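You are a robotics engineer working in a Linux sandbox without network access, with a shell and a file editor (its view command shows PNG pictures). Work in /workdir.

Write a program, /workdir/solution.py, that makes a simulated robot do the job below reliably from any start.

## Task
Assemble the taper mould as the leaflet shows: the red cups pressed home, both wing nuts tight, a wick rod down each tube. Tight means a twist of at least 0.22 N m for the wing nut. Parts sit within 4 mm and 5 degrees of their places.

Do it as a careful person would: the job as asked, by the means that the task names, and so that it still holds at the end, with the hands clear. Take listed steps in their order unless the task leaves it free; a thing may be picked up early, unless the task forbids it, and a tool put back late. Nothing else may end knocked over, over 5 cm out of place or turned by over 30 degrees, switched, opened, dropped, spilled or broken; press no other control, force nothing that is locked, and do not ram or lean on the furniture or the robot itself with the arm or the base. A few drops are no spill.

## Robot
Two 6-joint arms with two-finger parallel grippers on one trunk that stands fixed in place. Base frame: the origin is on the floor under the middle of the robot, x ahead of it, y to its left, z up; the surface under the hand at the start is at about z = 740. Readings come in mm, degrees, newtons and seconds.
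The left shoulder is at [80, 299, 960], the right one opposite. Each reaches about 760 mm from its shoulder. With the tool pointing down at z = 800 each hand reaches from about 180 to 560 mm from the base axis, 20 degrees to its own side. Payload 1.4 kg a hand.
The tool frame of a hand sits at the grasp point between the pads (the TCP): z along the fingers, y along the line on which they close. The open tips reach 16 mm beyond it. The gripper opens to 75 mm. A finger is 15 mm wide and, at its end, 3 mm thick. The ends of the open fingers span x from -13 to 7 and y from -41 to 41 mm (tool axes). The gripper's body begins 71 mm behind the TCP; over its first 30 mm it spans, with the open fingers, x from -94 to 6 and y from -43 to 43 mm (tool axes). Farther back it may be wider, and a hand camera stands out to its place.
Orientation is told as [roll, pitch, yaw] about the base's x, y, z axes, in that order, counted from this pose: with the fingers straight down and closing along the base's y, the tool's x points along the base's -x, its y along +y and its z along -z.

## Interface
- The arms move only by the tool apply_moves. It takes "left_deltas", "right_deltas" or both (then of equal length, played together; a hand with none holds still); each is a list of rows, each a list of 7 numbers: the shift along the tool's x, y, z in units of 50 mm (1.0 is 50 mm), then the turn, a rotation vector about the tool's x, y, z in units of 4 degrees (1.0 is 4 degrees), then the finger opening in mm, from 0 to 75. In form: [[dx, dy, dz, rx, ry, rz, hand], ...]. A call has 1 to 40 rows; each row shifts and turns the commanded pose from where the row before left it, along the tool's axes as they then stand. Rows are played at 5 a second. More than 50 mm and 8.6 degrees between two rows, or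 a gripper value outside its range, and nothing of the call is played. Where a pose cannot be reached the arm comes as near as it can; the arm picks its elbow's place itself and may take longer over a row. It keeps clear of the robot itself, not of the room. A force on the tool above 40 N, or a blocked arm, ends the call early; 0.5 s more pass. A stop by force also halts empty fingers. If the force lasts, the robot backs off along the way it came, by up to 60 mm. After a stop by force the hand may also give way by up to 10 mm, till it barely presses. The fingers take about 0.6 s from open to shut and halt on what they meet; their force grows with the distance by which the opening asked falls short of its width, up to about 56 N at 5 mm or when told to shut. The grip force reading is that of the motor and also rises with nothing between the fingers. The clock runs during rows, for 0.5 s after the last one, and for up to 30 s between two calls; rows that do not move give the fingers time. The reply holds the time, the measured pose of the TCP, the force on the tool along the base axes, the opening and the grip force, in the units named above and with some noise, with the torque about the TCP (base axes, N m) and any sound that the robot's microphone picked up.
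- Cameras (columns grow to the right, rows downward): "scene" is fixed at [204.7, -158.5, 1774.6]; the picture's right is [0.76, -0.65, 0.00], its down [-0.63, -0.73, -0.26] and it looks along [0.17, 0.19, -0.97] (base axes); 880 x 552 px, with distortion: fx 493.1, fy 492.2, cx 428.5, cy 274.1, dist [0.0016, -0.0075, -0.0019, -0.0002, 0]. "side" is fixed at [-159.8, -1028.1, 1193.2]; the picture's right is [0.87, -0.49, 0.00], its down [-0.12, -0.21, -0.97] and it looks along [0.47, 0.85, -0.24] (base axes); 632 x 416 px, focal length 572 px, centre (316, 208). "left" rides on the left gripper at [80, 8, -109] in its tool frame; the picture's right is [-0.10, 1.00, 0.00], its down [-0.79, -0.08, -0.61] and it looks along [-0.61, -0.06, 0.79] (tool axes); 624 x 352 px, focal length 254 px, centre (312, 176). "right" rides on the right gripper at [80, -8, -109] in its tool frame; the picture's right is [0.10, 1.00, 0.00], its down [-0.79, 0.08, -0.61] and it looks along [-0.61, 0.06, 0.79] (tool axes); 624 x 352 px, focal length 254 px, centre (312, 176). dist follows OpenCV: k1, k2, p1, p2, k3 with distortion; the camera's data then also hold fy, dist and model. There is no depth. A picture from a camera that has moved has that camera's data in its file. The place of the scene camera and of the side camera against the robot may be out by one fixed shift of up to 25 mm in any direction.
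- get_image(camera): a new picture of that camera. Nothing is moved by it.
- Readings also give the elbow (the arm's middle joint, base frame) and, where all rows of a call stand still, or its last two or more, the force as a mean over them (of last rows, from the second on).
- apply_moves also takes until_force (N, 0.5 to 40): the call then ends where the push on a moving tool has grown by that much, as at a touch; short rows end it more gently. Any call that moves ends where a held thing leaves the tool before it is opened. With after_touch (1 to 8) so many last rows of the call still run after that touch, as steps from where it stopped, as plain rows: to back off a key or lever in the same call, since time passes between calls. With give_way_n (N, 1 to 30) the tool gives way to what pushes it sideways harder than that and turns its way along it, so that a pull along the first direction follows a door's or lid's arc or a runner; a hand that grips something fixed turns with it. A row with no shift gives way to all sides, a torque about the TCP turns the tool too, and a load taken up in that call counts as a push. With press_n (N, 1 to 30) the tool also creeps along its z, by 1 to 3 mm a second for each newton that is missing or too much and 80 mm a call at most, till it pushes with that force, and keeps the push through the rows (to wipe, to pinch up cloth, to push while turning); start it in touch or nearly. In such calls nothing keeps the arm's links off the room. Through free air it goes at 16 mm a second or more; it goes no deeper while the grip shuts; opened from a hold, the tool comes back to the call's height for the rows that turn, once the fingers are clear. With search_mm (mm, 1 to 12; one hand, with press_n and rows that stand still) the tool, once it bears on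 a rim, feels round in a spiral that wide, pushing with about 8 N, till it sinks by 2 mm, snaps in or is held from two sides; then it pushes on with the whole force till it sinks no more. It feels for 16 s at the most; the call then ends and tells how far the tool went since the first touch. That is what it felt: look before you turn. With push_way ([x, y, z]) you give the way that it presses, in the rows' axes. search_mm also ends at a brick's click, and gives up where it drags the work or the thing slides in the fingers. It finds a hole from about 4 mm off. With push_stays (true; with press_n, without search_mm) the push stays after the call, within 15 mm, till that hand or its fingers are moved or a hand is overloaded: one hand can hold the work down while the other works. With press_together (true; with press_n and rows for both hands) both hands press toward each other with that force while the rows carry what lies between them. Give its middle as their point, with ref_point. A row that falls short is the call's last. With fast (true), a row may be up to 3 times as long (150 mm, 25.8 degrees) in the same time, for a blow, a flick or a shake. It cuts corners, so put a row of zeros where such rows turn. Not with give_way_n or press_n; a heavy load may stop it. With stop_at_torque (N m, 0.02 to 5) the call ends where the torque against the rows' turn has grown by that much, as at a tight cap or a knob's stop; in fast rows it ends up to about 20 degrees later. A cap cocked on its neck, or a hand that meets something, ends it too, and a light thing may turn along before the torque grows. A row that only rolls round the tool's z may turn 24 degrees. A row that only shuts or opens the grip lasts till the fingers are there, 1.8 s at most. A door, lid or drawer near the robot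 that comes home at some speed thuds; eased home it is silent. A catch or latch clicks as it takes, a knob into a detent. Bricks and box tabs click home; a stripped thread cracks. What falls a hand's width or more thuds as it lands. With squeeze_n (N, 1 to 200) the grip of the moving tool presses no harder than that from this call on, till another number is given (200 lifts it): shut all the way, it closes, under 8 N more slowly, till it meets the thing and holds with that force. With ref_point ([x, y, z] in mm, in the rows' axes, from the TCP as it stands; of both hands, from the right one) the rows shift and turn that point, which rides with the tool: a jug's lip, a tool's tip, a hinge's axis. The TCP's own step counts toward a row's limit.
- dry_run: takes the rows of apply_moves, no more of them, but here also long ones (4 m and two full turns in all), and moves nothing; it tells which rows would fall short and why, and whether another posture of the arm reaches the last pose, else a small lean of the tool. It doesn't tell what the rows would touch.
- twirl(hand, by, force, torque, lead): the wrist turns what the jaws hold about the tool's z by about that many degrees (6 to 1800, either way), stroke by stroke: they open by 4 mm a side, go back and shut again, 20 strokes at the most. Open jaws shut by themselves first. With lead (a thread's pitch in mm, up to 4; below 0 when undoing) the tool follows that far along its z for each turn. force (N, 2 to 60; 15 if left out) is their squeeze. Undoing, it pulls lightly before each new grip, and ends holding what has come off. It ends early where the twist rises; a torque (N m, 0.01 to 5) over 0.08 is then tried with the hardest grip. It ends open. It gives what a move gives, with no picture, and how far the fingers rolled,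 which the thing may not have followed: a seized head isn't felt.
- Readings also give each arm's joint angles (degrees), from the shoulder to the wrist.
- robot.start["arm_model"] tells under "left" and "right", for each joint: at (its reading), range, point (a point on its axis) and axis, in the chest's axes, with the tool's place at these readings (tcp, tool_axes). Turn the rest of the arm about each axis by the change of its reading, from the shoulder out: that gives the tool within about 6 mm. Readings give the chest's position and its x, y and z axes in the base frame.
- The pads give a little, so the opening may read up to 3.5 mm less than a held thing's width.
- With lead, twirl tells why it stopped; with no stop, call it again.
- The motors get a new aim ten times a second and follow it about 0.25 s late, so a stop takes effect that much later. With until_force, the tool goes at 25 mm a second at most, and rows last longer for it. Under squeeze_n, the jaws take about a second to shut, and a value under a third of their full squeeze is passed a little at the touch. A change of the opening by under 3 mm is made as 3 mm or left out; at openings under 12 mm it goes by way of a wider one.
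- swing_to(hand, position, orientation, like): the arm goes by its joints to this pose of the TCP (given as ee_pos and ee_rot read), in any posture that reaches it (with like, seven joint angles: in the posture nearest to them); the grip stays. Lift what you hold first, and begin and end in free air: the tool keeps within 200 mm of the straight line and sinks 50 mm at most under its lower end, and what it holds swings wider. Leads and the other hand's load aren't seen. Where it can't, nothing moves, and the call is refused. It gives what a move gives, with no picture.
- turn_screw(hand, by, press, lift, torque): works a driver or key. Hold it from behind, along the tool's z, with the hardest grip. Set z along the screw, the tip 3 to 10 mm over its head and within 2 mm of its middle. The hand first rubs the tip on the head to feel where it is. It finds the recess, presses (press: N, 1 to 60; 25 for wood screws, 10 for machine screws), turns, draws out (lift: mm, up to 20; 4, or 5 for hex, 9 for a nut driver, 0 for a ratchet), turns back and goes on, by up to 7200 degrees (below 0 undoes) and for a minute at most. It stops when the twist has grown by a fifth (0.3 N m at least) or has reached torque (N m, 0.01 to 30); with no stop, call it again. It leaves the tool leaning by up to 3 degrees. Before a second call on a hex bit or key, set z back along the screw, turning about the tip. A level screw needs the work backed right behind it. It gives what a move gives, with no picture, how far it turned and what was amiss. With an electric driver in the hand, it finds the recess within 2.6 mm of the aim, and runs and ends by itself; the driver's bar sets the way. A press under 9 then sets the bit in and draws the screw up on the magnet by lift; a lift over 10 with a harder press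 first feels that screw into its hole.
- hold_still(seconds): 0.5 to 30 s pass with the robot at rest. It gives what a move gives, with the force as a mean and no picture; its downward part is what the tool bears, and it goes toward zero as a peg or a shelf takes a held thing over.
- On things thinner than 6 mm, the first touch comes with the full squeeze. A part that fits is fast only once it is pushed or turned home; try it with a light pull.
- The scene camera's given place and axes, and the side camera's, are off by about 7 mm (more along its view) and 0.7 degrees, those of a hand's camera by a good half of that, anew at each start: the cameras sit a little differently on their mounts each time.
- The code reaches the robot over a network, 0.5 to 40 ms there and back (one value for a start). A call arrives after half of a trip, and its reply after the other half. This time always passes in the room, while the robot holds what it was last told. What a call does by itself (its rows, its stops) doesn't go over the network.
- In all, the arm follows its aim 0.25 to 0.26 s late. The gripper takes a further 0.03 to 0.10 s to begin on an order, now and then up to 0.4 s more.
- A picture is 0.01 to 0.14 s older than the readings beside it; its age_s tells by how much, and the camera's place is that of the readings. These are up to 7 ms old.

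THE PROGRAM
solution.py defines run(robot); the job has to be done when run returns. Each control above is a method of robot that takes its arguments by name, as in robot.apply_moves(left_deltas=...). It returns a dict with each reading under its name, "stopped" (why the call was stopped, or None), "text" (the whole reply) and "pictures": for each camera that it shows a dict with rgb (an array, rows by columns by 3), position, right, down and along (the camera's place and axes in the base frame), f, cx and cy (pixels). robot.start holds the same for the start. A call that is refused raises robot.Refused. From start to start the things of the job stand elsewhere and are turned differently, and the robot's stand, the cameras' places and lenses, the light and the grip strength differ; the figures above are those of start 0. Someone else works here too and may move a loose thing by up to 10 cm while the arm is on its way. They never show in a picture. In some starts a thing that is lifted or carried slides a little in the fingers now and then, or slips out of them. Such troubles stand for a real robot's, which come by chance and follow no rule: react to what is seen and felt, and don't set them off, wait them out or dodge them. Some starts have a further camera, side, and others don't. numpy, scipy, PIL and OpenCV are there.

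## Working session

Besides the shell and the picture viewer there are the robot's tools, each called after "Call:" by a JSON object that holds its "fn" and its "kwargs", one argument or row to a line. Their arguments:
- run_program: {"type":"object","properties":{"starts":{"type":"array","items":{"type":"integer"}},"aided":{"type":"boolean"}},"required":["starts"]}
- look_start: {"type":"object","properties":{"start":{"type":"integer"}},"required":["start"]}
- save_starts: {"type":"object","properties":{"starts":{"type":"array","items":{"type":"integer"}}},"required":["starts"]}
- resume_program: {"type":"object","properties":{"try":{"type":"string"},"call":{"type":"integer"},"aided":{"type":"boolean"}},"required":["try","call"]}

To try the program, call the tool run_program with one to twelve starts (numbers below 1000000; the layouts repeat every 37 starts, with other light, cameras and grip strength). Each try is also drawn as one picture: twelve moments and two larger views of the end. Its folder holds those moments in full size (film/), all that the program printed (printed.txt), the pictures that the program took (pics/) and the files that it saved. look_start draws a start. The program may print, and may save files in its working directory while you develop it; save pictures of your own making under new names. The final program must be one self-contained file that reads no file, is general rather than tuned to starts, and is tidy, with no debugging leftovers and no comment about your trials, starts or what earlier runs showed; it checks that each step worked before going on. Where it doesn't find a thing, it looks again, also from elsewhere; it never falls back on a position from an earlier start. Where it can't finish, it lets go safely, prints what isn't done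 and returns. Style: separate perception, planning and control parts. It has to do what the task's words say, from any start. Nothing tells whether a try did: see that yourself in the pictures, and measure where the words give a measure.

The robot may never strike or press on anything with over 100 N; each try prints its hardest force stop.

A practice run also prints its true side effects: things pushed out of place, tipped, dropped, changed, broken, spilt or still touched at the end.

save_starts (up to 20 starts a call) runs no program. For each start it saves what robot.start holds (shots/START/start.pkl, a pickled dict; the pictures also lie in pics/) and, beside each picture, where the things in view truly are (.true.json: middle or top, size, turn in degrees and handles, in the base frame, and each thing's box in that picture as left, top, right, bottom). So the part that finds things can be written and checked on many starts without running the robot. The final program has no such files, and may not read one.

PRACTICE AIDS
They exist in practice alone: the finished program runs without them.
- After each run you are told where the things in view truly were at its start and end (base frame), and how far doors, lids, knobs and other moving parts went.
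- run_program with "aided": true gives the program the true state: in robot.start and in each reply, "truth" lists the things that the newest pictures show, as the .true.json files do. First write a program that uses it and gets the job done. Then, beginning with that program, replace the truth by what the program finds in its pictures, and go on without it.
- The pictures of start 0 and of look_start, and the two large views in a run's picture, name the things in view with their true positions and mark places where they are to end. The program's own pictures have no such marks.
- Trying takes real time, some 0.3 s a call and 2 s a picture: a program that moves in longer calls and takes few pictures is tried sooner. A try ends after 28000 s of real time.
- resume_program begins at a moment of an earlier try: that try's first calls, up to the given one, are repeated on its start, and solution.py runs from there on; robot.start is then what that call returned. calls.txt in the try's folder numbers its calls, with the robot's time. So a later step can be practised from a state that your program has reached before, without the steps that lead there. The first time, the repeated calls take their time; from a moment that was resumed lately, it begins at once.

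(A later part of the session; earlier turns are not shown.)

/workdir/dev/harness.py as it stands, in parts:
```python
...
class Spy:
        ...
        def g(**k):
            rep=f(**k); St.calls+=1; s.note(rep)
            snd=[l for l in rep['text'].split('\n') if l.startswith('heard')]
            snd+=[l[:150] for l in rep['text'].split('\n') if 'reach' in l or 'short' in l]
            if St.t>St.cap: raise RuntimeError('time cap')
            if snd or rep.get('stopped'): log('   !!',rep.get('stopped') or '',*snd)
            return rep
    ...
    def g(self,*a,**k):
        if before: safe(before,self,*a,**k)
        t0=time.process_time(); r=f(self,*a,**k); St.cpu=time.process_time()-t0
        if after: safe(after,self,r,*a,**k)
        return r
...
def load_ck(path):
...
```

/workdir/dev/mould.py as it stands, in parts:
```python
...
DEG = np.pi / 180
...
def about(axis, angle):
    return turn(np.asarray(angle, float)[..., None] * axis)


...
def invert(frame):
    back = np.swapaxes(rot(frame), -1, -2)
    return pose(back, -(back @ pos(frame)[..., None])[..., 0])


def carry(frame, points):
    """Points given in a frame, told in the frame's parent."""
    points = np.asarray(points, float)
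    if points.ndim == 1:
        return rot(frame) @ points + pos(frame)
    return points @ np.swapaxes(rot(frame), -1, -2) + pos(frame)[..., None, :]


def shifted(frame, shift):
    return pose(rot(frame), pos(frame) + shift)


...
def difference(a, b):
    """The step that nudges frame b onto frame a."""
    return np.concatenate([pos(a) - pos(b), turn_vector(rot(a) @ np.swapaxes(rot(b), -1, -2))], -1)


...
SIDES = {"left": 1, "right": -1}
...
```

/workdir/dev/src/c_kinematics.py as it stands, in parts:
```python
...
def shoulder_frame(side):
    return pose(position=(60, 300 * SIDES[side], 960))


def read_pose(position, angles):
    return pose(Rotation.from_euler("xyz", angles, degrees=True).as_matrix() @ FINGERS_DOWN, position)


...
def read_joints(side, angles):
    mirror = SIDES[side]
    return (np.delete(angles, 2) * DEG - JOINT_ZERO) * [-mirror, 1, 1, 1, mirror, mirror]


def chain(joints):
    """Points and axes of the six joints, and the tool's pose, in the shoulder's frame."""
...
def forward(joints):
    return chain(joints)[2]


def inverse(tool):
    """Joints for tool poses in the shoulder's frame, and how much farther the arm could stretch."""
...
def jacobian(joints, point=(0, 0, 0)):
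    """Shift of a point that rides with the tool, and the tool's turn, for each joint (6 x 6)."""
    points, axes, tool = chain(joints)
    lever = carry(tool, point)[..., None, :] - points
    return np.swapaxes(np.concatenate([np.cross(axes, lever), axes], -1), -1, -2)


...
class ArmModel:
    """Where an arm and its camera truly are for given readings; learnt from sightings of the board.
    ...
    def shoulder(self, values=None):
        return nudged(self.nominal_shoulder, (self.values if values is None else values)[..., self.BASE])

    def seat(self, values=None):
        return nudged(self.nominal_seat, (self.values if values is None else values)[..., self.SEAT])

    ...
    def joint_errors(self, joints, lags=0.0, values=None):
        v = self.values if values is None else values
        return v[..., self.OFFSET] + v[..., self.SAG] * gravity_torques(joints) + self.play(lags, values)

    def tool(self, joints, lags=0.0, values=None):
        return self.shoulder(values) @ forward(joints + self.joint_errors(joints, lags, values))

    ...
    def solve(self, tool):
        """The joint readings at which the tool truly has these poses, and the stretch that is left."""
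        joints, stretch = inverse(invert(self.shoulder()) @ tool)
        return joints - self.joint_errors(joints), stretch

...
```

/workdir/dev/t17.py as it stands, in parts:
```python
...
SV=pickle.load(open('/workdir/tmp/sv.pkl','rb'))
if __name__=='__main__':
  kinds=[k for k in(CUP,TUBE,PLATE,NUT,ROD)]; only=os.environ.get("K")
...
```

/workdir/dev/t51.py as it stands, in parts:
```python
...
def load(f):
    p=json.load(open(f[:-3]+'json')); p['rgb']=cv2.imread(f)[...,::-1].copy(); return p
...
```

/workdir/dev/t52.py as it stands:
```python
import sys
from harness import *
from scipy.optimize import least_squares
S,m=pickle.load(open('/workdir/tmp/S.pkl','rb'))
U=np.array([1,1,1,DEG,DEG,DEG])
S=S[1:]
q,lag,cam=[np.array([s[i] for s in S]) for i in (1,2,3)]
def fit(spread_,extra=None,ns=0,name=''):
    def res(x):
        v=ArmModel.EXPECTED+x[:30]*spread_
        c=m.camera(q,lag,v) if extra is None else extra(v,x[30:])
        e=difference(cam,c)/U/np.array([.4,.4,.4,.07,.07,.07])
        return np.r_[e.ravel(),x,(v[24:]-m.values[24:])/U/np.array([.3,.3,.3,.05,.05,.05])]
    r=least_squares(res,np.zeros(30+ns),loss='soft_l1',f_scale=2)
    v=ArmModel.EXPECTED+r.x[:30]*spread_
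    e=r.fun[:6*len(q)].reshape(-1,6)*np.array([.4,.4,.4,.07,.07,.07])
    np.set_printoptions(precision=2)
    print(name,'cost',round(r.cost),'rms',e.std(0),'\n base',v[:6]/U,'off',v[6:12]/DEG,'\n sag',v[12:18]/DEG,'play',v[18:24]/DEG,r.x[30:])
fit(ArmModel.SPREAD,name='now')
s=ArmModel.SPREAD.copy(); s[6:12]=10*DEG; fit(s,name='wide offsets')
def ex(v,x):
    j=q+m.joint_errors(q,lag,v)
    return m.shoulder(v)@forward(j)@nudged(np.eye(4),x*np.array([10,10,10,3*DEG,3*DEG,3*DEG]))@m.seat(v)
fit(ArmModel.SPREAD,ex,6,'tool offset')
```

```bash
cd /workdir/dev; cat >> t52.py <<'EOF'
print()
v=m.values.copy(); v[:6]=np.array([-2.7,-1.1,-2.3,-.3,-1.1,-.1])*U
true=invert(m.shoulder(v))@cam@invert(m.seat()); read=forward(q)
t=inverse(true)[0]
np.set_printoptions(precision=1)
for i in np.argsort(q[:,2]):
    A=about(EZ,q[i,0]); d=difference(true[i],read[i])
    if i%2==0 or q[i,2]<-35*DEG: print(S[i][0],'q',(q[i]/DEG).round().astype(int),'tcp',d[:3]@A,'rot',d[3:]@A/DEG,'dq',(t[i]-q[i])/DEG,'world',d[:3])
EOF
OMP_NUM_THREADS=1 python3 t52.py | tail -42
```

```text
wide offsets cost 917 rms [2.14 1.11 1.25 0.1  0.29 0.07] 
 base [27.53 -7.65 -9.25 -0.14  0.26 -0.  ] off [-0.14 -0.03 -0.88 11.29  2.29  1.9 ] 
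 sag [ 0.   -0.02  0.02  0.26  0.72  0.27] play [-0.16 -0.   -0.02 -0.07 -0.05 -0.06] []
tool offset cost 893 rms [2.09 1.14 1.24 0.1  0.3  0.08] 
 base [27.49 -7.52 -8.32 -0.12  0.25 -0.04] off [-0.1  -0.14 -0.88 11.32  2.27  1.23] 
 sag [ 0.   -0.01  0.01  0.34  0.76  0.33] play [-0.15 -0.   -0.02 -0.07 -0.05 -0.07] [ 0.01 -0.02  0.51 -0.02  0.01 -0.22]

85 q [ 18  60 -54  -8  -7  25] tcp [-24.8  -6.9  -9.5] rot [ 3.2 11.7  1.8] dq [ -1.6  10.2 -15.6  16.7   2.8   3.6] world [-21.5 -14.2  -9.5]
111 q [ 18  61 -53  -9  -5  25] tcp [-24.8  -9.2  -8.2] rot [ 3.1 11.6  1.7] dq [ -1.8  10.5 -16.2  17.2   2.6   3.8] world [-20.8 -16.4  -8.2]
90 q [ 18  58 -52  -9  -7  25] tcp [-23.3  -7.2  -9.3] rot [ 3.1 11.6  1.8] dq [ -1.6  10.3 -15.9  16.9   2.8   3.6] world [-20.  -14.   -9.3]
95 q [ 18  58 -51  -9  -8  24] tcp [-22.9  -9.   -9.2] rot [ 3.2 11.6  1.7] dq [ -1.9  10.3 -15.8  16.7   2.8   3.7] world [-19.  -15.6  -9.2]
102 q [ 18  59 -51 -11  -7  25] tcp [-24.4  -9.6  -8.6] rot [ 3.2 11.7  1.7] dq [ -1.9  10.  -15.5  16.9   2.8   3.7] world [-20.2 -16.7  -8.6]
150 q [ 23  56 -47 -13 -25 -27] tcp [-23.3 -12.3  -7.9] rot [ 3.3 11.9  1.4] dq [ -2.3   8.6 -13.1  14.7   2.9   4.2] world [-16.7 -20.4  -7.9]
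152 q [ 23  56 -46 -13 -25 -27] tcp [-23.  -12.1  -8. ] rot [ 3.4 11.9  1.4] dq [ -2.3   8.7 -13.2  14.8   3.    4.2] world [-16.4 -20.2  -8. ]
250 q [ 23  57 -46 -13 -25 -27] tcp [-23.3 -12.4  -8.3] rot [ 3.3 12.   1.4] dq [ -2.3   8.8 -13.2  14.9   2.9   4.2] world [-16.6 -20.5  -8.3]
25 q [-10  32 -42  -3  -2  83] tcp [-13.4   6.5 -25.8] rot [ 2.  11.7  1.8] dq [  0.    9.5 -11.2  13.4   2.2   1.5] world [-12.    8.8 -25.8]
125 q [ 28  55 -40  -8 -24 105] tcp [-16.2 -14.5 -13.6] rot [ 3.1 11.8  1.1] dq [ -2.6   8.  -11.9  14.    2.    4.5] world [ -7.6 -20.4 -13.6]
67 q [ 48  46 -39 -19  -1 -25] tcp [-29.  -23.3  -9.3] rot [ 3.4 11.2  2.1] dq [-3.9  6.6 -8.7 13.6  3.6  5.6] world [ -2.1 -37.1  -9.3]
114 q [ 15  50 -37 -24  -2  14] tcp [-14.   -6.8  -8.1] rot [ 2.6 10.1  2.3] dq [ -1.5   9.1 -14.7  15.7   2.9   3.6] world [-11.8 -10.2  -8.1]
116 q [ 15  50 -37 -24  -2  13] tcp [-21.3  -6.  -14.2] rot [ 2.7 11.8  2.3] dq [ -1.5   9.3 -13.2  15.7   2.9   3.6] world [-19.1 -11.3 -14.2]
35 q [ 18  28 -33 -17  -3  -1] tcp [-16.4 -10.7 -23.1] rot [ 2.4 11.7  2.4] dq [-2.4  8.6 -9.4 12.5  3.5  3.9] world [-12.4 -15.2 -23.1]
185 q [ 25  49 -33 -25 -27 -12] tcp [-20.4 -13.7 -11.2] rot [ 3.3 12.4  1.8] dq [ -2.5   7.9 -11.3  14.    3.2   4.5] world [-12.8 -20.9 -11.2]
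79 q [ 48  50 -31 -32   0 -25] tcp [-31.  -21.   -9.4] rot [ 3.3 11.1  2.3] dq [-3.6  5.6 -7.5 13.3  3.6  5.5] world [ -4.9 -37.1  -9.4]
210 q [ 16  44 -29 -28  -2  28] tcp [-19.3  -9.  -14. ] rot [ 2.7 11.7  2. ] dq [ -2.    8.6 -12.1  15.2   3.    3.6] world [-16.1 -13.9 -14. ]
165 q [ 16  44 -28 -28  -2  28] tcp [-19.   -6.8 -13.9] rot [ 2.5 11.8  2.3] dq [ -1.6   8.7 -12.1  15.2   2.8   3.6] world [-16.4 -11.7 -13.9]
140 q [ 17  43 -26 -29  -2  42] tcp [-18.2  -6.5 -15.8] rot [ 2.5 11.9  2.3] dq [ -1.6   8.7 -12.   15.1   2.8   3.6] world [-15.6 -11.5 -15.8]
155 q [ 17  42 -24 -30  -2  56] tcp [-18.3  -7.2 -19.4] rot [ 2.7 11.9  2.2] dq [ -1.8   8.5 -11.2  14.5   2.9   3.7] world [-15.3 -12.2 -19.4]
285 q [ 17  42 -24 -30  -2  57] tcp [-17.3  -6.8 -17.1] rot [ 2.5 11.7  2.3] dq [ -1.7   8.4 -11.4  14.7   2.8   3.7] world [-14.6 -11.6 -17.1]
240 q [ 17  40 -21 -31  -2  71] tcp [-17.   -8.7 -20.2] rot [ 2.7 12.   2. ] dq [ -2.1   8.6 -11.5  15.    3.    3.8] world [-13.6 -13.4 -20.2]
327 q [ 17  40 -21 -31  -2  71] tcp [-16.6  -8.5 -20.7] rot [ 2.9 12.1  2. ] dq [ -2.1   8.8 -11.6  15.    3.1   3.8] world [-13.3 -13.1 -20.7]
52 q [ 34  35 -19 -27  -1  -2] tcp [-23.3 -18.3  -9.5] rot [ 3.2 11.5  2. ] dq [-3.5  7.  -8.3 13.1  3.3  5.2] world [ -9.1 -28.1  -9.5]
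310 q [ 18  38 -18 -33  -2  86] tcp [-17.1  -9.  -21. ] rot [ 2.5 11.5  1.9] dq [ -2.1   7.7 -10.   13.8   2.7   3.7] world [-13.6 -13.8 -21. ]
175 q [ 17  38 -18 -33  -2  86] tcp [-17.4  -8.7 -22.9] rot [ 2.5 11.5  1.9] dq [-2.1  7.8 -9.7 13.5  2.8  3.7] world [-14.  -13.5 -22.9]
265 q [   9   38  -18  -33   -2 -100] tcp [-17.5  -3.3 -22.3] rot [ 2.4 12.1  2.4] dq [ -1.4   9.1 -11.9  14.9   2.7   3.6] world [-16.8  -6.  -22.3]
200 q [   9   38  -18  -32   -2 -101] tcp [-17.2  -2.  -21.8] rot [ 2.3 12.1  2.5] dq [ -1.2   9.1 -11.9  14.8   2.6   3.5] world [-16.7  -4.6 -21.8]
320 q [   9   38  -18  -32   -2 -100] tcp [-17.1  -3.8 -22.1] rot [ 2.5 12.1  2.4] dq [ -1.5   9.2 -11.9  14.8   2.7   3.6] world [-16.3  -6.4 -22.1]
220 q [ 17  37 -15 -33  -2 101] tcp [-16.8  -7.8 -24.8] rot [ 2.5 11.6  1.9] dq [-2.   7.7 -9.5 13.4  2.7  3.7] world [-13.8 -12.5 -24.8]
130 q [ 18  37 -15 -34  -2 101] tcp [-16.5  -5.7 -25.1] rot [ 2.4 11.6  2.3] dq [-1.8  7.8 -9.5 13.3  2.6  3.8] world [-14.  -10.4 -25.1]
230 q [ 17  37 -14 -34  -2 101] tcp [-16.3  -5.  -24.9] rot [ 2.5 11.5  2.2] dq [-1.7  7.7 -9.5 13.3  2.8  3.7] world [-14.   -9.7 -24.9]
275 q [ 24  36  -9 -41 -16  95] tcp [-15.  -12.6 -26.8] rot [ 2.9 12.1  2. ] dq [-2.8  7.  -8.4 12.3  3.2  4.4] world [ -8.4 -17.6 -26.8]
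300 q [ 26  36  -8 -50 -25  20] tcp [-16.2 -14.2 -21.1] rot [ 2.6 12.5  2.1] dq [-2.8  6.9 -8.7 12.6  3.6  4.3] world [ -8.3 -19.9 -21.1]
45 q [ 21  12  -4 -46   0 -46] tcp [-14.1  -9.1 -34.2] rot [ 1.4 11.5  3.2] dq [-2.4  7.4 -6.3 10.5  4.   4.1] world [ -9.9 -13.6 -34.2]
```

```bash
cd /workdir/runs/028_start123; for n in 135 138 140 029 032; do cat pics/${n}_right.json; echo; done; sed -n 104,118p calls.txt; cd ../../dev; python3 - <<'EOF'
from harness import *
rec=[r for r in pickle.load(open('/workdir/runs/028_start123/rec.pkl','rb')) if r[2]=='right' and 80<r[0]<120]
for r in rec: print(r[0],r[1],'cmd',r[3]/DEG,'q',r[4]/DEG,'F',r[6],r[7]*10)
EOF
```

```text
{"position": [452.8, -239.8, 922.6], "right": [-0.7443, 0.6628, -0.0809], "down": [0.5059, 0.6388, 0.5796], "along": [0.4359, 0.3905, -0.8109], "f": 254.5, "cx": 312.0, "cy": 176.0, "age_s": 0.019}
{"position": [435.6, -239.3, 924.2], "right": [-0.5482, 0.8304, -0.0985], "down": [0.5131, 0.4271, 0.7445], "along": [0.6603, 0.3577, -0.6603], "f": 254.5, "cx": 312.0, "cy": 176.0, "age_s": 0.029}
{"position": [432.8, -240.1, 922.4], "right": [-0.5488, 0.8307, -0.0937], "down": [0.5231, 0.4288, 0.7366], "along": [0.652, 0.3552, -0.6699], "f": 254.5, "cx": 312.0, "cy": 176.0, "age_s": 0.028}
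{"position": [384.9, -375.0, 1047.3], "right": [0.1362, 0.9906, -0.0132], "down": [0.6749, -0.0829, 0.7333], "along": [0.7253, -0.1088, -0.6798], "f": 254.5, "cx": 312.0, "cy": 176.0, "age_s": 0.038}
{"position": [461.4, -501.6, 1101.4], "right": [-0.9515, 0.2037, -0.2306], "down": [0.0376, 0.8209, 0.5698], "along": [0.3054, 0.5335, -0.7887], "f": 254.5, "cx": 312.0, "cy": 176.0, "age_s": 0.029}
104 164.2 s apply_moves
105 166.8 s apply_moves
106 169.3 s apply_moves
107 171.8 s apply_moves
108 173.8 s apply_moves
109 174.7 s apply_moves
110 176.4 s apply_moves
111 176.4 s get_image
112 177.8 s swing_to
113 179.9 s apply_moves
114 179.9 s get_image
115 180.9 s apply_moves
116 180.9 s get_image
117 181.9 s apply_moves
118 184.0 s apply_moves
82 121.1 cmd [ 48.3  51.4 -30.3 -32.4  -1.2 -24.6] q [ 48.4  50.1 -30.8 -31.8  -0.6 -24.8] F [0.1 0.3 0.7] [0.  0.4 0.1]
83 122.8 cmd [ 48.8  46.9 -33.6 -26.3  -0.9 -25.4] q [ 48.5  47.9 -33.3 -26.2  -0.6 -24.8] F [-0.5 -0.8 -1.4] [ 0.4 -0.1  0.1]
84 126.3 cmd [ 17.6  59.4 -53.4  -7.5  -8.   25.1] q [ 17.9  59.6 -53.8  -7.5  -7.5  24.9] F [ 3.7  1.1 -0.8] [0.1 0.3 0. ]
86 128.8 cmd [ 17.6  58.4 -51.7  -8.8  -7.8  24.5] q [ 17.8  58.7 -52.3  -8.5  -7.8  24.4] F [ 0.5 -0.2 -0.2] [0.2 0.  0.2]
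87 130.9 cmd [ 17.6  58.1 -51.4  -9.1  -7.6  24.6] q [ 17.8  58.2 -51.5  -8.9  -7.5  24.5] F [-2.4 -0.8  0.3] [0.2 0.3 0.1]
88 133.1 cmd [ 17.6  58.1 -51.4  -9.1  -7.6  24.7] q [ 17.8  58.2 -51.3  -8.9  -7.5  24.6] F [-2.2 -0.9 -0.4] [ 0.4 -0.3 -0.3]
89 135.2 cmd [ 17.6  58.1 -51.6  -9.1  -7.6  24.7] q [ 17.7  58.1 -51.7  -9.   -7.4  24.6] F [-2.4 -0.8  0.2] [0.  0.2 0.2]
91 137.6 cmd [ 18.   58.2 -51.4  -9.2  -7.8  24.6] q [ 18.1  58.4 -51.4  -9.2  -7.7  24.6] F [1.2 0.2 0.1] [0.3 0.3 0.2]
92 139.7 cmd [ 18.   58.1 -51.5  -9.   -8.   24.5] q [ 18.   58.3 -51.   -9.3  -7.9  24.5] F [ 0.8  1.1 -0.1] [0.3 0.  0. ]
93 141.9 cmd [ 18.   58.  -51.7  -8.8  -7.5  24.6] q [ 18.   57.9 -51.7  -8.8  -7.6  24.5] F [-2.5 -0.1 -0.5] [ 0.2  0.3 -0.3]
94 144.0 cmd [ 18.   58.2 -51.6  -8.9  -7.7  24.5] q [ 17.9  58.  -51.   -9.3  -7.6  24.5] F [-0.9 -0.5 -0.3] [ 0.1 -0.2  0.4]
96 145.0 cmd [ 18.   58.2 -51.6  -8.9  -7.7  24.5] q [ 17.9  58.  -51.   -9.3  -7.6  24.5] F [-1.8 -0.3 -0.6] [ 0.2 -0.2  0.1]
98 146.0 cmd [ 18.   58.2 -51.6  -8.9  -7.7  24.5] q [ 17.9  58.  -51.   -9.3  -7.6  24.5] F [-1.7 -1.1 -0.4] [-0.1 -0.4  0. ]
99 149.5 cmd [ 18.   59.3 -50.4 -11.3  -7.6  24.6] q [ 17.9  58.9 -50.5 -10.5  -7.4  24.6] F [-3.  -1.2  0. ] [ 0.3 -0.2  0.3]
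100 157.8 cmd [ 18.   59.5 -50.6 -10.7  -7.2  24.6] q [ 17.9  58.5 -49.6 -11.1  -7.3  24.6] F [-0.6 -0.5 -0.1] [-0.2 -0.1 -0.2]
101 160.4 cmd [ 18.   59.3 -50.5 -11.3  -7.4  24.7] q [ 18.1  59.1 -50.8 -10.8  -7.4  24.6] F [1.1 0.7 1.8] [ 0.3  0.5 -0.2]
103 161.5 cmd [ 18.   59.3 -50.5 -11.3  -7.4  24.7] q [ 17.9  58.8 -50.2 -11.1  -7.2  24.5] F [-3.6 -1.4 -0.2] [0.5 0.  0.1]
104 164.2 cmd [ 18.   59.3 -50.5 -11.3  -7.4  24.7] q [ 18.   58.5 -50.  -11.3  -7.1  24.6] F [-0.8 -0.5  0.5] [ 0.   0.1 -0.1]
105 166.8 cmd [ 18.   59.3 -50.5 -11.3  -7.4  24.7] q [ 18.2  59.  -50.2 -11.2  -7.2  24.6] F [-3.2 -1.1  0.1] [ 0.4 -0.3 -0.1]
106 169.3 cmd [ 18.   59.3 -50.5 -11.3  -7.4  24.7] q [ 18.   59.4 -49.8 -11.2  -6.7  24.6] F [-2.7 -1.  -0.4] [ 0.3 -0.1  0. ]
107 171.8 cmd [ 18.   59.4 -50.5 -11.2  -7.4  24.7] q [ 18.1  58.9 -48.8 -11.9  -6.7  24.8] F [-1.3  1.1 -0.1] [ 0.1 -0.1  0.1]
108 173.8 cmd [ 17.9  60.  -48.9 -12.2  -6.   24.7] q [ 17.9  60.  -48.9 -12.2  -6.   24.7] F [-3.9 -1.4  4.4] [ 0.5  0.1 -0.2]
109 174.7 cmd [ 17.9  60.  -48.9 -12.2  -6.   24.7] q [ 17.9  61.9 -50.3 -12.4  -5.5  24.7] F [1.4 0.8 2.3] [-0.4 -0.2 -0.2]
110 176.4 cmd [ 18.3  58.9 -53.5  -7.   -5.7  24.2] q [ 18.   61.2 -52.6  -9.1  -5.1  24.6] F [ 0.3  0.7 -0.7] [0.4 0.  0.2]
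113 179.9 cmd [ 14.7  48.9 -36.4 -24.1  -1.6  13.2] q [ 15.   49.8 -37.3 -24.4  -1.9  13.5] F [1.1 0.8 1. ] [-0.1  0.2  0.1]
115 180.9 cmd [ 14.7  48.9 -36.4 -24.1  -1.6  13.2] q [ 15.   49.8 -36.6 -24.3  -1.9  13.5] F [ 2.2  0.5 -0.4] [0.  0.1 0.1]
117 181.9 cmd [ 14.7  48.9 -36.4 -24.1  -1.6  13.2] q [ 15.   49.8 -36.6 -24.3  -1.9  13.5] F [ 1.5  1.8 -0.2] [-0.2 -0.1  0.2]
118 184.0 cmd [ 14.7  48.6 -35.  -26.1  -2.4  13.5] q [ 14.9  48.9 -35.3 -25.9  -2.4  13.5] F [-0.4 -0.7  0. ] [0.1 0.1 0.1]
119 187.2 cmd [ 14.7  50.  -33.3 -29.2  -2.5  13.6] q [ 14.8  49.4 -33.9 -28.1  -2.3  13.6] F [2.4 0.2 4.7] [ 0.7  1.4 -0.1]
```

```bash
cd /workdir/dev; python3 - <<'EOF'
from harness import *
import glob
U=np.array([1,1,1,DEG,DEG,DEG]); np.set_printoptions(precision=2)
for run in ('028_start123','026_start112'):
  for f in sorted(glob.glob(f'/workdir/runs/{run}/ck/*.pkl'),key=lambda f:int(f.split('/')[-1][:-4]))[:9]:
    job,c,b=load_ck(f); r=job.hands['right'].arm.reply; side='right'
    j=read_joints(side,np.array(r[f'{side}_joint angles'])); rep=invert(shoulder_frame(side))@read_pose(r[f'{side}_ee_pos'],r[f'{side}_ee_rot'])
    print(c,r[f'{side}_joint angles'],difference(rep,forward(j))/U,r.get('chest position'),r[f'{side}_elbow'],carry(shoulder_frame(side),chain(j)[0][2]))
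print(r.keys())
EOF
```

```text
20 [-65.1, -10.2, 0.0, 104.0, 76.0, 89.2, -0.3] [ 0.28  0.32 -0.17  0.12 -0.    0.1 ] [-0.0, 0.0, 959.9] [49.0, -275.9, 1219.9] [  48.74 -275.74 1219.83]
50 [2.9, 31.7, 0.0, 72.4, 63.0, 91.8, 13.9] [-0.02  0.26 -0.1  -0.02 -0.05  0.06] [-0.0, 0.0, 959.9] [219.2, -291.8, 1185.1] [ 218.52 -291.97 1184.61]
65 [34.7, 38.1, 0.0, 88.2, 42.5, 90.9, 3.0] [ 0.18 -0.53 -0.09 -0.01  0.03 -0.04] [-0.0, 0.0, 959.9] [210.2, -196.1, 1167.9] [ 210.37 -195.88 1167.75]
83 [48.5, 47.9, 0.0, 70.5, 50.1, 90.6, 24.8] [ 0.32  0.26  0.48  0.01 -0.13 -0.04] [-0.0, 0.0, 959.9] [203.0, -138.0, 1137.0] [ 203.05 -138.31 1136.99]
111 [18.0, 61.2, 0.0, 51.2, 67.2, 95.1, -24.6] [ 0.05  0.03 -0.2  -0.03  0.04  0.09] [-0.0, 0.0, 959.9] [298.9, -222.0, 1087.2] [ 299.04 -222.33 1087.18]
123 [15.1, 46.9, 0.0, 67.4, 53.1, 92.8, -13.6] [ 0.39 -0.25  0.61 -0.01 -0.14 -0.09] [-0.0, 0.0, 959.9] [265.1, -245.1, 1141.0] [ 265.42 -244.57 1140.38]
128 [27.6, 55.0, 0.0, 64.1, 68.0, 114.2, -104.7] [ 0.08 -0.05 -0.27 -0.1  -0.    0.05] [-0.0, 0.0, 959.9] [269.0, -189.9, 1111.1] [ 269.37 -190.54 1111.42]
133 [17.6, 36.5, 0.0, 89.1, 42.5, 92.3, -101.3] [ 0.12 -0.09 -0.35 -0.    0.06 -0.12] [-0.0, 0.0, 959.9] [229.0, -246.9, 1172.0] [ 228.75 -246.47 1172.22]
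138 [24.7, 49.0, 0.0, 71.3, 51.0, 116.6, 11.8] [ 0.3   0.04  0.24  0.09 -0.08 -0.03] [-0.0, 0.0, 959.9] [259.1, -209.0, 1133.0] [ 259.18 -208.39 1133.2 ]
20 [-64.9, -10.5, 0.0, 104.2, 75.9, 89.8, 0.0] [ 0.   -0.   -0.15 -0.   -0.   -0.  ] [0.0, -0.1, 960.0] [48.2, -274.9, 1220.0] [  48.08 -274.54 1219.58]
35 [23.8, 53.0, 0.0, 40.2, 81.6, 90.0, 7.9] [-0.26  0.17 -0.04 -0.03  0.04  0.03] [0.0, -0.1, 960.0] [270.9, -207.0, 1118.8] [ 271.21 -206.85 1118.88]
46 [-64.6, -10.0, 0.0, 103.7, 76.1, 90.7, -0.1] [-0.12  0.33 -0.37  0.1   0.03  0.  ] [0.0, -0.1, 960.0] [49.2, -277.1, 1219.9] [  48.91 -276.65 1219.99]
66 [-64.6, -10.0, 0.0, 103.7, 76.1, 90.7, -0.1] [-0.12  0.33 -0.37  0.1   0.03  0.  ] [0.0, -0.1, 960.0] [49.2, -277.1, 1219.9] [  48.91 -276.65 1219.99]
79 [-64.6, -10.0, 0.0, 103.7, 76.1, 90.7, -0.1] [-0.12  0.33 -0.37  0.1   0.03  0.  ] [0.0, -0.1, 960.0] [49.2, -277.1, 1219.9] [  48.91 -276.65 1219.99]
101 [-64.6, -10.0, 0.0, 103.7, 76.1, 90.7, -0.1] [-0.12  0.33 -0.37  0.1   0.03  0.  ] [0.0, -0.1, 960.0] [49.2, -277.1, 1219.9] [  48.91 -276.65 1219.99]
112 [-64.6, -10.0, 0.0, 103.7, 76.1, 90.7, -0.1] [-0.12  0.33 -0.37  0.1   0.03  0.  ] [0.0, -0.1, 960.0] [49.2, -277.1, 1219.9] [  48.91 -276.65 1219.99]
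124 [-64.6, -10.0, 0.0, 103.7, 76.1, 90.7, -0.1] [-0.12  0.33 -0.37  0.1   0.03  0.  ] [0.0, -0.1, 960.0] [49.2, -277.1, 1219.9] [  48.91 -276.65 1219.99]
134 [-64.6, -10.0, 0.0, 103.7, 76.1, 90.7, -0.1] [-0.12  0.33 -0.37  0.1   0.03  0.  ] [0.0, -0.1, 960.0] [49.2, -277.1, 1219.9] [  48.91 -276.65 1219.99]
dict_keys(['stopped', 'text', 't', 'left_ee_pos', 'left_ee_rot', 'left_wrist_force', 'left_moment', 'left_gripper_width', 'left_finger_force', 'left_joint angles', 'left_elbow', 'right_ee_pos', 'right_ee_rot', 'right_wrist_force', 'right_moment', 'right_gripper_width', 'right_finger_force', 'right_joint angles', 'right_elbow', "right joints allow a turn about the tool's z of", 'chest position', 'chest axes', 'truth'])
```

```bash
cd /workdir/dev; cat > t53.py <<'EOF'
import sys,glob
from harness import *
U=np.array([1,1,1,DEG,DEG,DEG]); seen=set(); rows=[]
for R in sorted(glob.glob('/workdir/runs/02[4-8]*'),reverse=True):
    s=R.split('start')[1]
    if s in seen: continue
    seen.add(s)
    cks=sorted(glob.glob(R+'/ck/*.pkl'),key=lambda f:int(f.split('/')[-1][:-4]))
    job,c,b=load_ck(cks[-1])
    if b is None: continue
    for side,h in job.hands.items():
        m=h.arm.model; true=shifted(shoulder_frame(side),-b)
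        d=difference(m.shoulder(),true)/U
        rows.append(np.r_[d,m.values[6:12]/DEG,SIDES[side],int(s)])
        if len(rows)<26: print(s,side[0],'shift',d,'off',m.values[6:12]/DEG)
rows=np.array(rows); rows=rows[abs(rows[:,9])<8]; np.set_printoptions(precision=2)
for sd in (1,-1):
    r=rows[rows[:,12]==sd]; A=np.c_[np.ones(len(r)),r[:,6:12]]
    for k in range(6):
        co=np.linalg.lstsq(A,r[:,k],rcond=None)[0]; print(sd,k,co,'res',(r[:,k]-A@co).std().round(2),'of',r[:,k].std().round(2))
EOF
OMP_NUM_THREADS=1 python3 t53.py
```

```text
139 l shift [-9.7  0.3 -3.2 -0.1 -0.8  0.1] off [-0.5  0.2 -0.7 -1.6  0.9  0.5]
139 r shift [-7.6  1.  -0.2  0.  -1.3  0.2] off [-0.3  0.4  0.4 -2.4  0.3  1.4]
138 l shift [ 6.9  2.4 -1.   0.1 -0.9  0.1] off [-0.1  0.3  0.4  0.9 -0.4  2.4]
138 r shift [ 6.   2.8 -1.  -0.  -0.5  0.4] off [ 0.4 -0.2  0.5  0.7 -2.2  2.4]
137 l shift [ 2.5  0.3 -1.6 -0.1 -1.1 -0.4] off [-0.1  0.7 -0.3  0.7  1.8  3. ]
137 r shift [10.8  0.3 -3.4  0.1 -0.7 -0. ] off [ 0.7 -0.3  0.4  2.2 -1.5  0.7]
134 l shift [-5.1  0.  -0.1 -0.1 -0.5  0.3] off [-0.4 -0.4  0.6 -1.9  0.8  1.7]
134 r shift [-1.8  1.9 -1.7  0.  -1.5  0.5] off [-0.1  0.6  0.3 -0.8 -0.8  2.6]
133 l shift [-2.3 -1.5 -1.  -0.1 -1.4 -0.4] off [ 0.1  0.8  0.1 -0.8  1.3  0.2]
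133 r shift [-9.1  1.6 -0.   0.  -1.3 -0.2] off [ 0.5  0.2  0.4 -2.6 -1.2 -0.4]
131 l shift [ 0.6 -2.9 -0.9 -0.  -1.  -0.1] off [ 0.2  0.5  0.1 -0.3 -0.  -4.5]
131 r shift [ 2.6 -2.7 -2.7  0.1 -0.4 -0.3] off [-0.1 -0.2 -0.2  0.8  0.6 -5.3]
130 l shift [ 1.1 -0.7 -3.6 -0.  -0.7 -0.3] off [ 0.1 -0.1 -0.2  0.4  0.6 -0.2]
130 r shift [-7.7  0.5 -0.2  0.1 -0.9 -0.2] off [ 0.3  0.1  0.3 -2.1 -0.7 -0.6]
129 l shift [16.   5.6 -5.  -0.6 -0.8 -0.2] off [ 0.8  0.1  0.1  3.8 -2.4  2.1]
129 r shift [ 7.5 -0.5 -2.1  0.  -0.8 -0.3] off [ 0.6  0.3 -0.1  1.8 -0.9 -1.7]
128 l shift [ 8.9  0.1 -2.9  0.  -1.1  0.3] off [ 0.   0.4  0.3  1.9 -1.2 -3.1]
128 r shift [-9.2  2.  -1.1  0.  -1.   0.1] off [-0.4  0.2 -0.4 -2.   0.8  3.9]
126 l shift [-15.    4.2  -1.5   0.   -1.2  -0.1] off [ 0.5  0.4 -0.3 -3.3 -1.7  2. ]
126 r shift [-6.2  4.   1.7 -0.  -1.5 -0.3] off [ 0.3  0.8  0.7 -2.4 -0.3  4.3]
123 l shift [ 7.3 -1.5 -2.3 -0.3 -1.1  0.1] off [-0.1  0.5  0.3  1.5  0.3 -2.7]
123 r shift [32.2 21.6 -9.8  2.3  0.1 -0.6] off [-1.8  1.7 -1.5 11.6  0.1  4.3]
120 l shift [ 4.3  5.  -2.1  0.1 -1.3  0.1] off [-0.   0.6 -0.1  0.7 -0.5  6.5]
120 r shift [-6.5 -1.2  2.6  0.1 -1.7  0.2] off [ 0.2  1.   0.9 -2.6 -1.2 -3.3]Traceback (most recent call last):
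  File "/workdir/dev/t53.py", line 9, in <module>
    job,c,b=load_ck(cks[-1])
                    ~~~^^^^
IndexError: list index out of range
```

```bash
cd /workdir/dev; cat > t54.py <<'EOF'
import sys
from harness import *
from scipy.optimize import least_squares
S,m=pickle.load(open('/workdir/tmp/S.pkl','rb'))
U=np.array([1,1,1,DEG,DEG,DEG]); W=np.array([.4,.4,.4,.07,.07,.07])
S=[s for s in S if s[0]!=114 and abs(s[2]).max()<3*DEG]
q,lag,cam=[np.array([s[i] for s in S]) for i in (1,2,3)]
def fit(extra,x0,name='',show=False):
    sp=ArmModel.SPREAD
    def res(x):
        v=ArmModel.EXPECTED+x[:30]*sp
        e=difference(cam,extra(v,x[30:])@m.seat(v))/U/W
        return np.r_[e.ravel(),x,(v[24:]-m.values[24:])/U/np.array([.3,.3,.3,.05,.05,.05])]
    r=least_squares(res,np.r_[np.zeros(30),x0],loss='soft_l1',f_scale=2)
    v=ArmModel.EXPECTED+r.x[:30]*sp
    e=r.fun[:6*len(q)].reshape(-1,6)*W
    np.set_printoptions(precision=2)
    print(name,'cost',round(r.cost),'rms',e.std(0),'\n   base',v[:6]/U,'off',v[6:12]/DEG,'\n   sag',v[12:18]/DEG,'play',v[18:24]/DEG,r.x[30:])
    if show:
        for i in np.argsort(q[:,2])[:24]: print(S[i][0],(q[i]/DEG).round(),e[i])
def now(v,x): return m.tool(q,lag,v)
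def A(v,x):
    j=inverse(shifted(forward(q),30*x))[0]; return m.shoulder(v)@forward(j+m.joint_errors(j,lag,v))
def step(j,s,lam,n=6,w=1.):
    J=jacobian(j)[:,:n]*np.array([1,1,1,w,w,w])[:n,None]; e=np.r_[s,0,0,0][:n]
    return (np.swapaxes(J,1,2)@np.linalg.solve(J@np.swapaxes(J,1,2)+lam**2*np.eye(n),np.broadcast_to(e,(len(j),n))[...,None]))[...,0]
def B(v,x):
    j=q+step(q,30*x[:3],30*x[3],6,1000*np.exp(x[4])); return m.shoulder(v)@forward(j+m.joint_errors(j,lag,v))
def C(v,x):
    j=q+m.joint_errors(q,lag,v); t=j
    for _ in range(12): t=.5*t+.5*(j+step(t,30*x[:3],30*x[3],6,1000*np.exp(x[4])))
    return m.shoulder(v)@forward(t)
def D(v,x):
    j=q+m.joint_errors(q,lag,v); return m.shoulder(v)@forward(j+step(j,30*x[:3],30*x[3],3))
if __name__=='__main__':
    fit(now,[],'now'); fit(A,[0,0,0],'A'); fit(B,[0,0,0,1,0],'B'); fit(C,[0,0,0,1,0],'C'); fit(D,[0,0,0,1],'D')
EOF
OMP_NUM_THREADS=1 python3 t54.py
```

```text
now cost 854 rms [2.13 1.14 1.13 0.09 0.23 0.08] 
   base [27.24 -7.63 -8.76 -0.12  0.28 -0.05] off [-0.1  -0.09 -0.95 11.26  2.27  1.91] 
   sag [ 0.   -0.    0.02  0.32  0.74  0.27] play [-0.16 -0.01 -0.01 -0.05 -0.05 -0.07] []
A cost 668 rms [1.41 1.06 0.88 0.09 0.2  0.07] 
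   base [ 15.95 -24.4  -75.32  -0.01  -0.02   0.01] off [ 0.02  0.34 -1.68 11.42  2.52  1.71] 
   sag [ 0.   -0.03  0.18  0.11  0.69  0.15] play [-0.17 -0.   -0.01 -0.05 -0.04 -0.06] [0.45 0.54 2.13]
B cost 484 rms [0.68 0.75 0.81 0.09 0.23 0.09] 
   base [  0.1  -18.52 -16.78   0.14  -0.45  -0.07] off [-0.17 -0.33  0.1  10.94  2.32  1.96] 
   sag [0.   0.04 0.   0.43 0.64 0.36] play [-0.16 -0.02 -0.01 -0.03 -0.05 -0.07] [ 1.11  0.44  0.19  0.29 -1.85]
C cost 489 rms [0.69 0.69 0.87 0.09 0.22 0.08] 
   base [  2.16  -1.78 -10.03  -0.15   0.28  -0.03] off [-0.06 -0.64  0.78 10.36  2.29  1.83] 
   sag [-0.   -0.01 -0.01  0.34  0.67  0.32] play [-0.16 -0.01 -0.01 -0.04 -0.05 -0.07] [ 1.1  -0.18  0.02  1.72  0.11]
D cost 757 rms [1.79 0.87 1.05 0.09 0.2  0.15] 
   base [ 25.55  -9.14 -12.08  -0.25   0.5   -0.12] off [-0.28  0.49 -2.42 12.24  2.21  1.81] 
   sag [-0.    0.04  0.19  0.53  1.47  0.31] play [-0.15 -0.02 -0.01 -0.04 -0.05 -0.08] [0.15 0.15 0.3  0.  ]
```

```bash
cd /workdir/dev; cat > t55.py <<'EOF'
from t54 import *
fit(C,[1.1,-.2,0,1.7,0],'C',True)
def E(v,x):
    j=q+m.joint_errors(q,lag,v); t=j
    for _ in range(12): t=.5*t+.5*(j+step(t,30*x[:3],30*x[3],6,1000*np.exp(x[4])))
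    return m.shoulder(v)@forward(t)
EOF
OMP_NUM_THREADS=1 python3 t55.py
```

```text
C cost 489 rms [0.69 0.69 0.87 0.09 0.22 0.08] 
   base [  2.16  -1.78 -10.03  -0.15   0.28  -0.03] off [-0.06 -0.64  0.78 10.36  2.29  1.83] 
   sag [-0.   -0.01 -0.01  0.34  0.67  0.32] play [-0.16 -0.01 -0.01 -0.04 -0.05 -0.07] [ 1.1  -0.18  0.02  1.72  0.11]
85 [ 18.  60. -54.  -8.  -7.  25.] [-0.15  0.67 -0.7   0.1   0.03 -0.06]
111 [ 18.  61. -53.  -9.  -5.  25.] [ 0.07  0.77 -1.18 -0.08  0.05  0.08]
90 [ 18.  58. -52.  -9.  -7.  25.] [ 0.33  0.95 -0.27  0.07 -0.08 -0.05]
95 [ 18.  58. -51.  -9.  -8.  24.] [ 0.43  0.37 -0.5   0.12 -0.04 -0.03]
102 [ 18.  59. -51. -11.  -7.  25.] [ 0.01 -1.25  0.08  0.11  0.03 -0.19]
150 [ 23.  56. -47. -13. -25. -27.] [-0.98  0.61  0.63  0.12 -0.27 -0.09]
152 [ 23.  56. -46. -13. -25. -27.] [-0.83  0.62  0.27  0.13 -0.21 -0.04]
250 [ 23.  57. -46. -13. -25. -27.] [-0.89  0.33  0.17  0.07 -0.1  -0.04]
25 [-10.  32. -42.  -3.  -2.  83.] [-0.51 -0.34  0.39 -0.08 -0.19 -0.12]
125 [ 28.  55. -40.  -8. -24. 105.] [ 0.11  1.31  1.6  -0.21 -0.51  0.1 ]
67 [ 48.  46. -39. -19.  -1. -25.] [ 0.93  1.65 -0.28 -0.03  0.12  0.01]
116 [ 15.  50. -37. -24.  -2.  13.] [-1.04  0.07 -0.8   0.03  0.14 -0.02]
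30 [-22.  28. -33. -13.  -1. -75.] [-0.53  0.14 -0.09  0.09 -0.22  0.05]
35 [ 18.  28. -33. -17.  -3.  -1.] [ 0.54  0.18 -0.71  0.24 -0.12  0.12]
72 [ 48.  49. -33. -28.  -1. -25.] [ 0.03  0.03 -1.01  0.05 -0.05 -0.06]
185 [ 25.  49. -33. -25. -27. -12.] [-0.77 -0.3   1.1   0.05  0.04 -0.09]
135 [ 25.  49. -33. -25. -27. -12.] [-0.77 -0.36  1.02  0.05  0.02 -0.12]
160 [ 25.  49. -32. -26. -26. -12.] [-0.8  -0.11  1.1   0.03  0.01 -0.02]
47 [  3.  32. -31. -13.  -2. -14.] [-0.32  0.67  1.29  0.17 -0.29  0.08]
81 [ 48.  50. -31. -32.  -1. -25.] [ 1.03 -0.74 -0.87  0.02 -0.02 -0.06]
79 [ 48.  50. -31. -32.   0. -25.] [-0.17 -0.04 -0.77  0.07 -0.02  0.15]
210 [ 16.  44. -29. -28.  -2.  28.] [-0.25 -1.23  1.24  0.03 -0.01 -0.05]
205 [ 16.  44. -29. -28.  -2.  28.] [-0.15 -1.04  1.54 -0.03  0.03  0.05]
215 [ 16.  44. -29. -28.  -2.  28.] [-0.46 -0.16  1.4   0.01 -0.02 -0.  ]
```

```bash
cd /workdir/dev; cat > t56.py <<'EOF'
import sys,glob
from harness import *
U=np.array([1,1,1,DEG,DEG,DEG]); seen=set(); D=[]
for R in sorted(glob.glob('/workdir/runs/02[4-8]*'),reverse=True):
    s=R.split('start')[1]
    cks=sorted(glob.glob(R+'/ck/*.pkl'),key=lambda f:int(f.split('/')[-1][:-4]))
    if s in seen or not cks or s=='123': continue
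    seen.add(s); got={}
    for f in cks[::-max(len(cks)//4,1)]:
        job,c,b=load_ck(f)
        for side,h in job.hands.items():
            m=h.arm.model; g=got.setdefault(side,[m,{}])
            for x in m.sightings: g[1][x[0].tobytes()]=x
    for side,(m,S) in got.items(): m.sightings=list(S.values()); D.append((s,side,m,shifted(shoulder_frame(side),-b)))
pickle.dump(D,open('/workdir/tmp/D.pkl','wb')); print([len(d[2].sightings) for d in D])
EOF
OMP_NUM_THREADS=1 python3 t56.py
cat > t57.py <<'EOF'
import sys
from harness import *
from scipy.optimize import least_squares
U=np.array([1,1,1,DEG,DEG,DEG])
D=pickle.load(open('/workdir/tmp/D.pkl','rb'))
def step(j,s,lam,w):
    J=jacobian(j)*np.array([1,1,1,w,w,w])[:,None]; e=np.r_[s,0,0,0]
    return (np.swapaxes(J,1,2)@np.linalg.solve(J@np.swapaxes(J,1,2)+lam**2*np.eye(6),np.broadcast_to(e,(len(j),6))[...,None]))[...,0]
def fit(d,lam=None,w=1000):
    s,side,m,true=d
    q,lag,cam,Wt=map(np.array,zip(*m.sightings)); L=np.swapaxes(np.linalg.cholesky((Wt+np.swapaxes(Wt,1,2))/2+1e-9*np.eye(6)),1,2)
    sp=ArmModel.SPREAD
    def err(x):
        v=ArmModel.EXPECTED+x[:30]*sp
        t=j=q+m.joint_errors(q,lag,v)
        if lam is not None:
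            for _ in range(3): t=j+step(t,15*x[30:],lam,w)
        return difference(cam,m.shoulder(v)@forward(t)@m.seat(v)),v
    def res(x):
        e,v=err(x)
        return np.r_[(L@e[...,None]).ravel(),x,(v[24:]-m.values[24:])/U/np.array([.3,.3,.3,.05,.05,.05])]
    r=least_squares(res,np.r_[(m.values-ArmModel.EXPECTED)/sp,np.zeros(3*(lam is not None))],loss='soft_l1',f_scale=2,max_nfev=8)
    e,v=err(r.x)
    return r.cost,difference(m.shoulder(v),true)/U,v[6:12]/DEG,15*r.x[30:]
if __name__=='__main__':
  for d in sorted(D,key=lambda d:-abs(d[2].values[9]))[:16]:
    a=fit(d); b=fit(d,50); print(d[0],d[1][0],len(d[2].sightings),round(a[0]),round(b[0]),'base',a[1][:3],'->',b[1][:3],'off',b[2],'s',b[3],'min elbow',round(min(x[0][2] for x in d[2].sightings)/DEG))
EOF
time OMP_NUM_THREADS=1 python3 t57.py
```

```text
[62, 152, 46, 92, 95, 73, 59, 50, 92, 60, 41, 100, 53, 100, 204, 65, 59, 47, 69, 73, 74, 75, 91, 63, 53, 103, 67, 84, 180, 145, 75, 116, 84, 73, 102, 42, 42, 114, 82, 85, 86, 175, 87, 118, 87, 64, 64, 79, 110, 59, 94, 56, 54, 33, 67, 75, 86, 52]
112 r 64 141 123 base [14.9 -1.7 -6.9] -> [10.6  1.  -5.8] off [-0.1  0.6 -0.5  4.3  0.6 -1.3] s [ 5.2 -3.3 -0.4] min elbow -68
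117 l 67 205 169 base [16.8  2.1 -6. ] -> [11.7 -0.4 -6. ] off [-0.3  0.6  0.3  3.7 -0.8 -1. ] s [6.7 1.8 1.6] min elbow -70
129 l 204 412 374 base [15.4  5.2 -4. ] -> [10.5  2.2 -2.3] off [ 0.9  0.   0.1  3.7 -2.4  2. ] s [ 6.1  2.9 -2.4] min elbow -69
127 l 94 213 189 base [14.9 -3.  -4.4] -> [13.  -2.3 -9. ] off [-0.7  0.5  0.4  3.3  1.8 -2.2] s [ 2.7 -1.3  5.8] min elbow -66
145 r 59 165 142 base [14.1  1.5 -4.5] -> [11.4 -0.8 -3.3] off [ 0.1  0.5  0.1  3.1 -1.6 -0.2] s [3.3 2.8 0.2] min elbow -70
126 l 69 130 110 base [-14.9   4.3  -1.6] -> [-17.4   4.7  -3.9] off [ 0.5  0.4 -0.1 -3.6 -1.7  2. ] s [ 3.2 -1.1  3.6] min elbow -62
136 l 67 88 83 base [-14.4  -1.8  -0.5] -> [-16.1  -1.5   0.6] off [-0.3  0.3 -0.2 -3.3  0.8  0.4] s [ 2.2 -0.8 -1.4] min elbow -68
143 r 103 155 123 base [13.9 -0.1 -1.9] -> [ 9.4 -2.8  1.8] off [ 0.3  0.3  0.3  3.2 -0.4 -0.6] s [ 6.2  3.4 -4.8] min elbow -68
119 l 84 137 130 base [12.1  2.3 -4.9] -> [ 9.2  0.9 -3.7] off [-0.   0.4 -0.1  3.  -1.2  0.4] s [ 3.5  1.5 -1.3] min elbow -64
116 l 42 162 160 base [-9.  -5.6  2.2] -> [-6.9 -7.3 -3.5] off [-0.  -0.3  0.2 -2.8  1.7 -4.3] s [-2.6  2.   6.6] min elbow -70
136 r 84 105 103 base [11.1 -0.9 -4.3] -> [10.6 -0.2 -6.9] off [-0.3 -0.2 -0.   2.6  0.3 -1.3] s [ 0.5 -0.8  3.2] min elbow -68
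120 r 75 131 125 base [-6.5 -1.2  2.8] -> [-8.1 -1.4  3.9] off [ 0.2  0.9  1.1 -2.7 -1.1 -3.3] s [ 2.3  0.4 -1.2] min elbow -69
133 r 60 112 109 base [-9.2  1.6  0. ] -> [-11.1   2.8   1.5] off [ 0.5  0.3  0.4 -2.6 -1.1 -0.4] s [ 2.2 -1.5 -1.4] min elbow -70
143 l 53 95 90 base [10.4  1.6 -3.7] -> [ 8.   0.2 -1.3] off [ 0.5  0.2  0.   2.4 -0.7  3.3] s [ 3.1  1.5 -2.5] min elbow -70
126 r 73 110 108 base [-6.1  3.9  1.6] -> [-7.   2.   5.2] off [ 0.3  0.7  0.8 -2.3 -0.3  4.3] s [ 1.   2.2 -4.2] min elbow -66
139 r 152 276 267 base [-8.2  1.6  0.6] -> [-9.7  1.2  2.1] off [-0.3  0.5  0.5 -2.5  0.3  1.4] s [ 1.9  0.6 -1.5] min elbow -69
real	0m7.012s
user	0m6.891s
sys	0m0.039s
```

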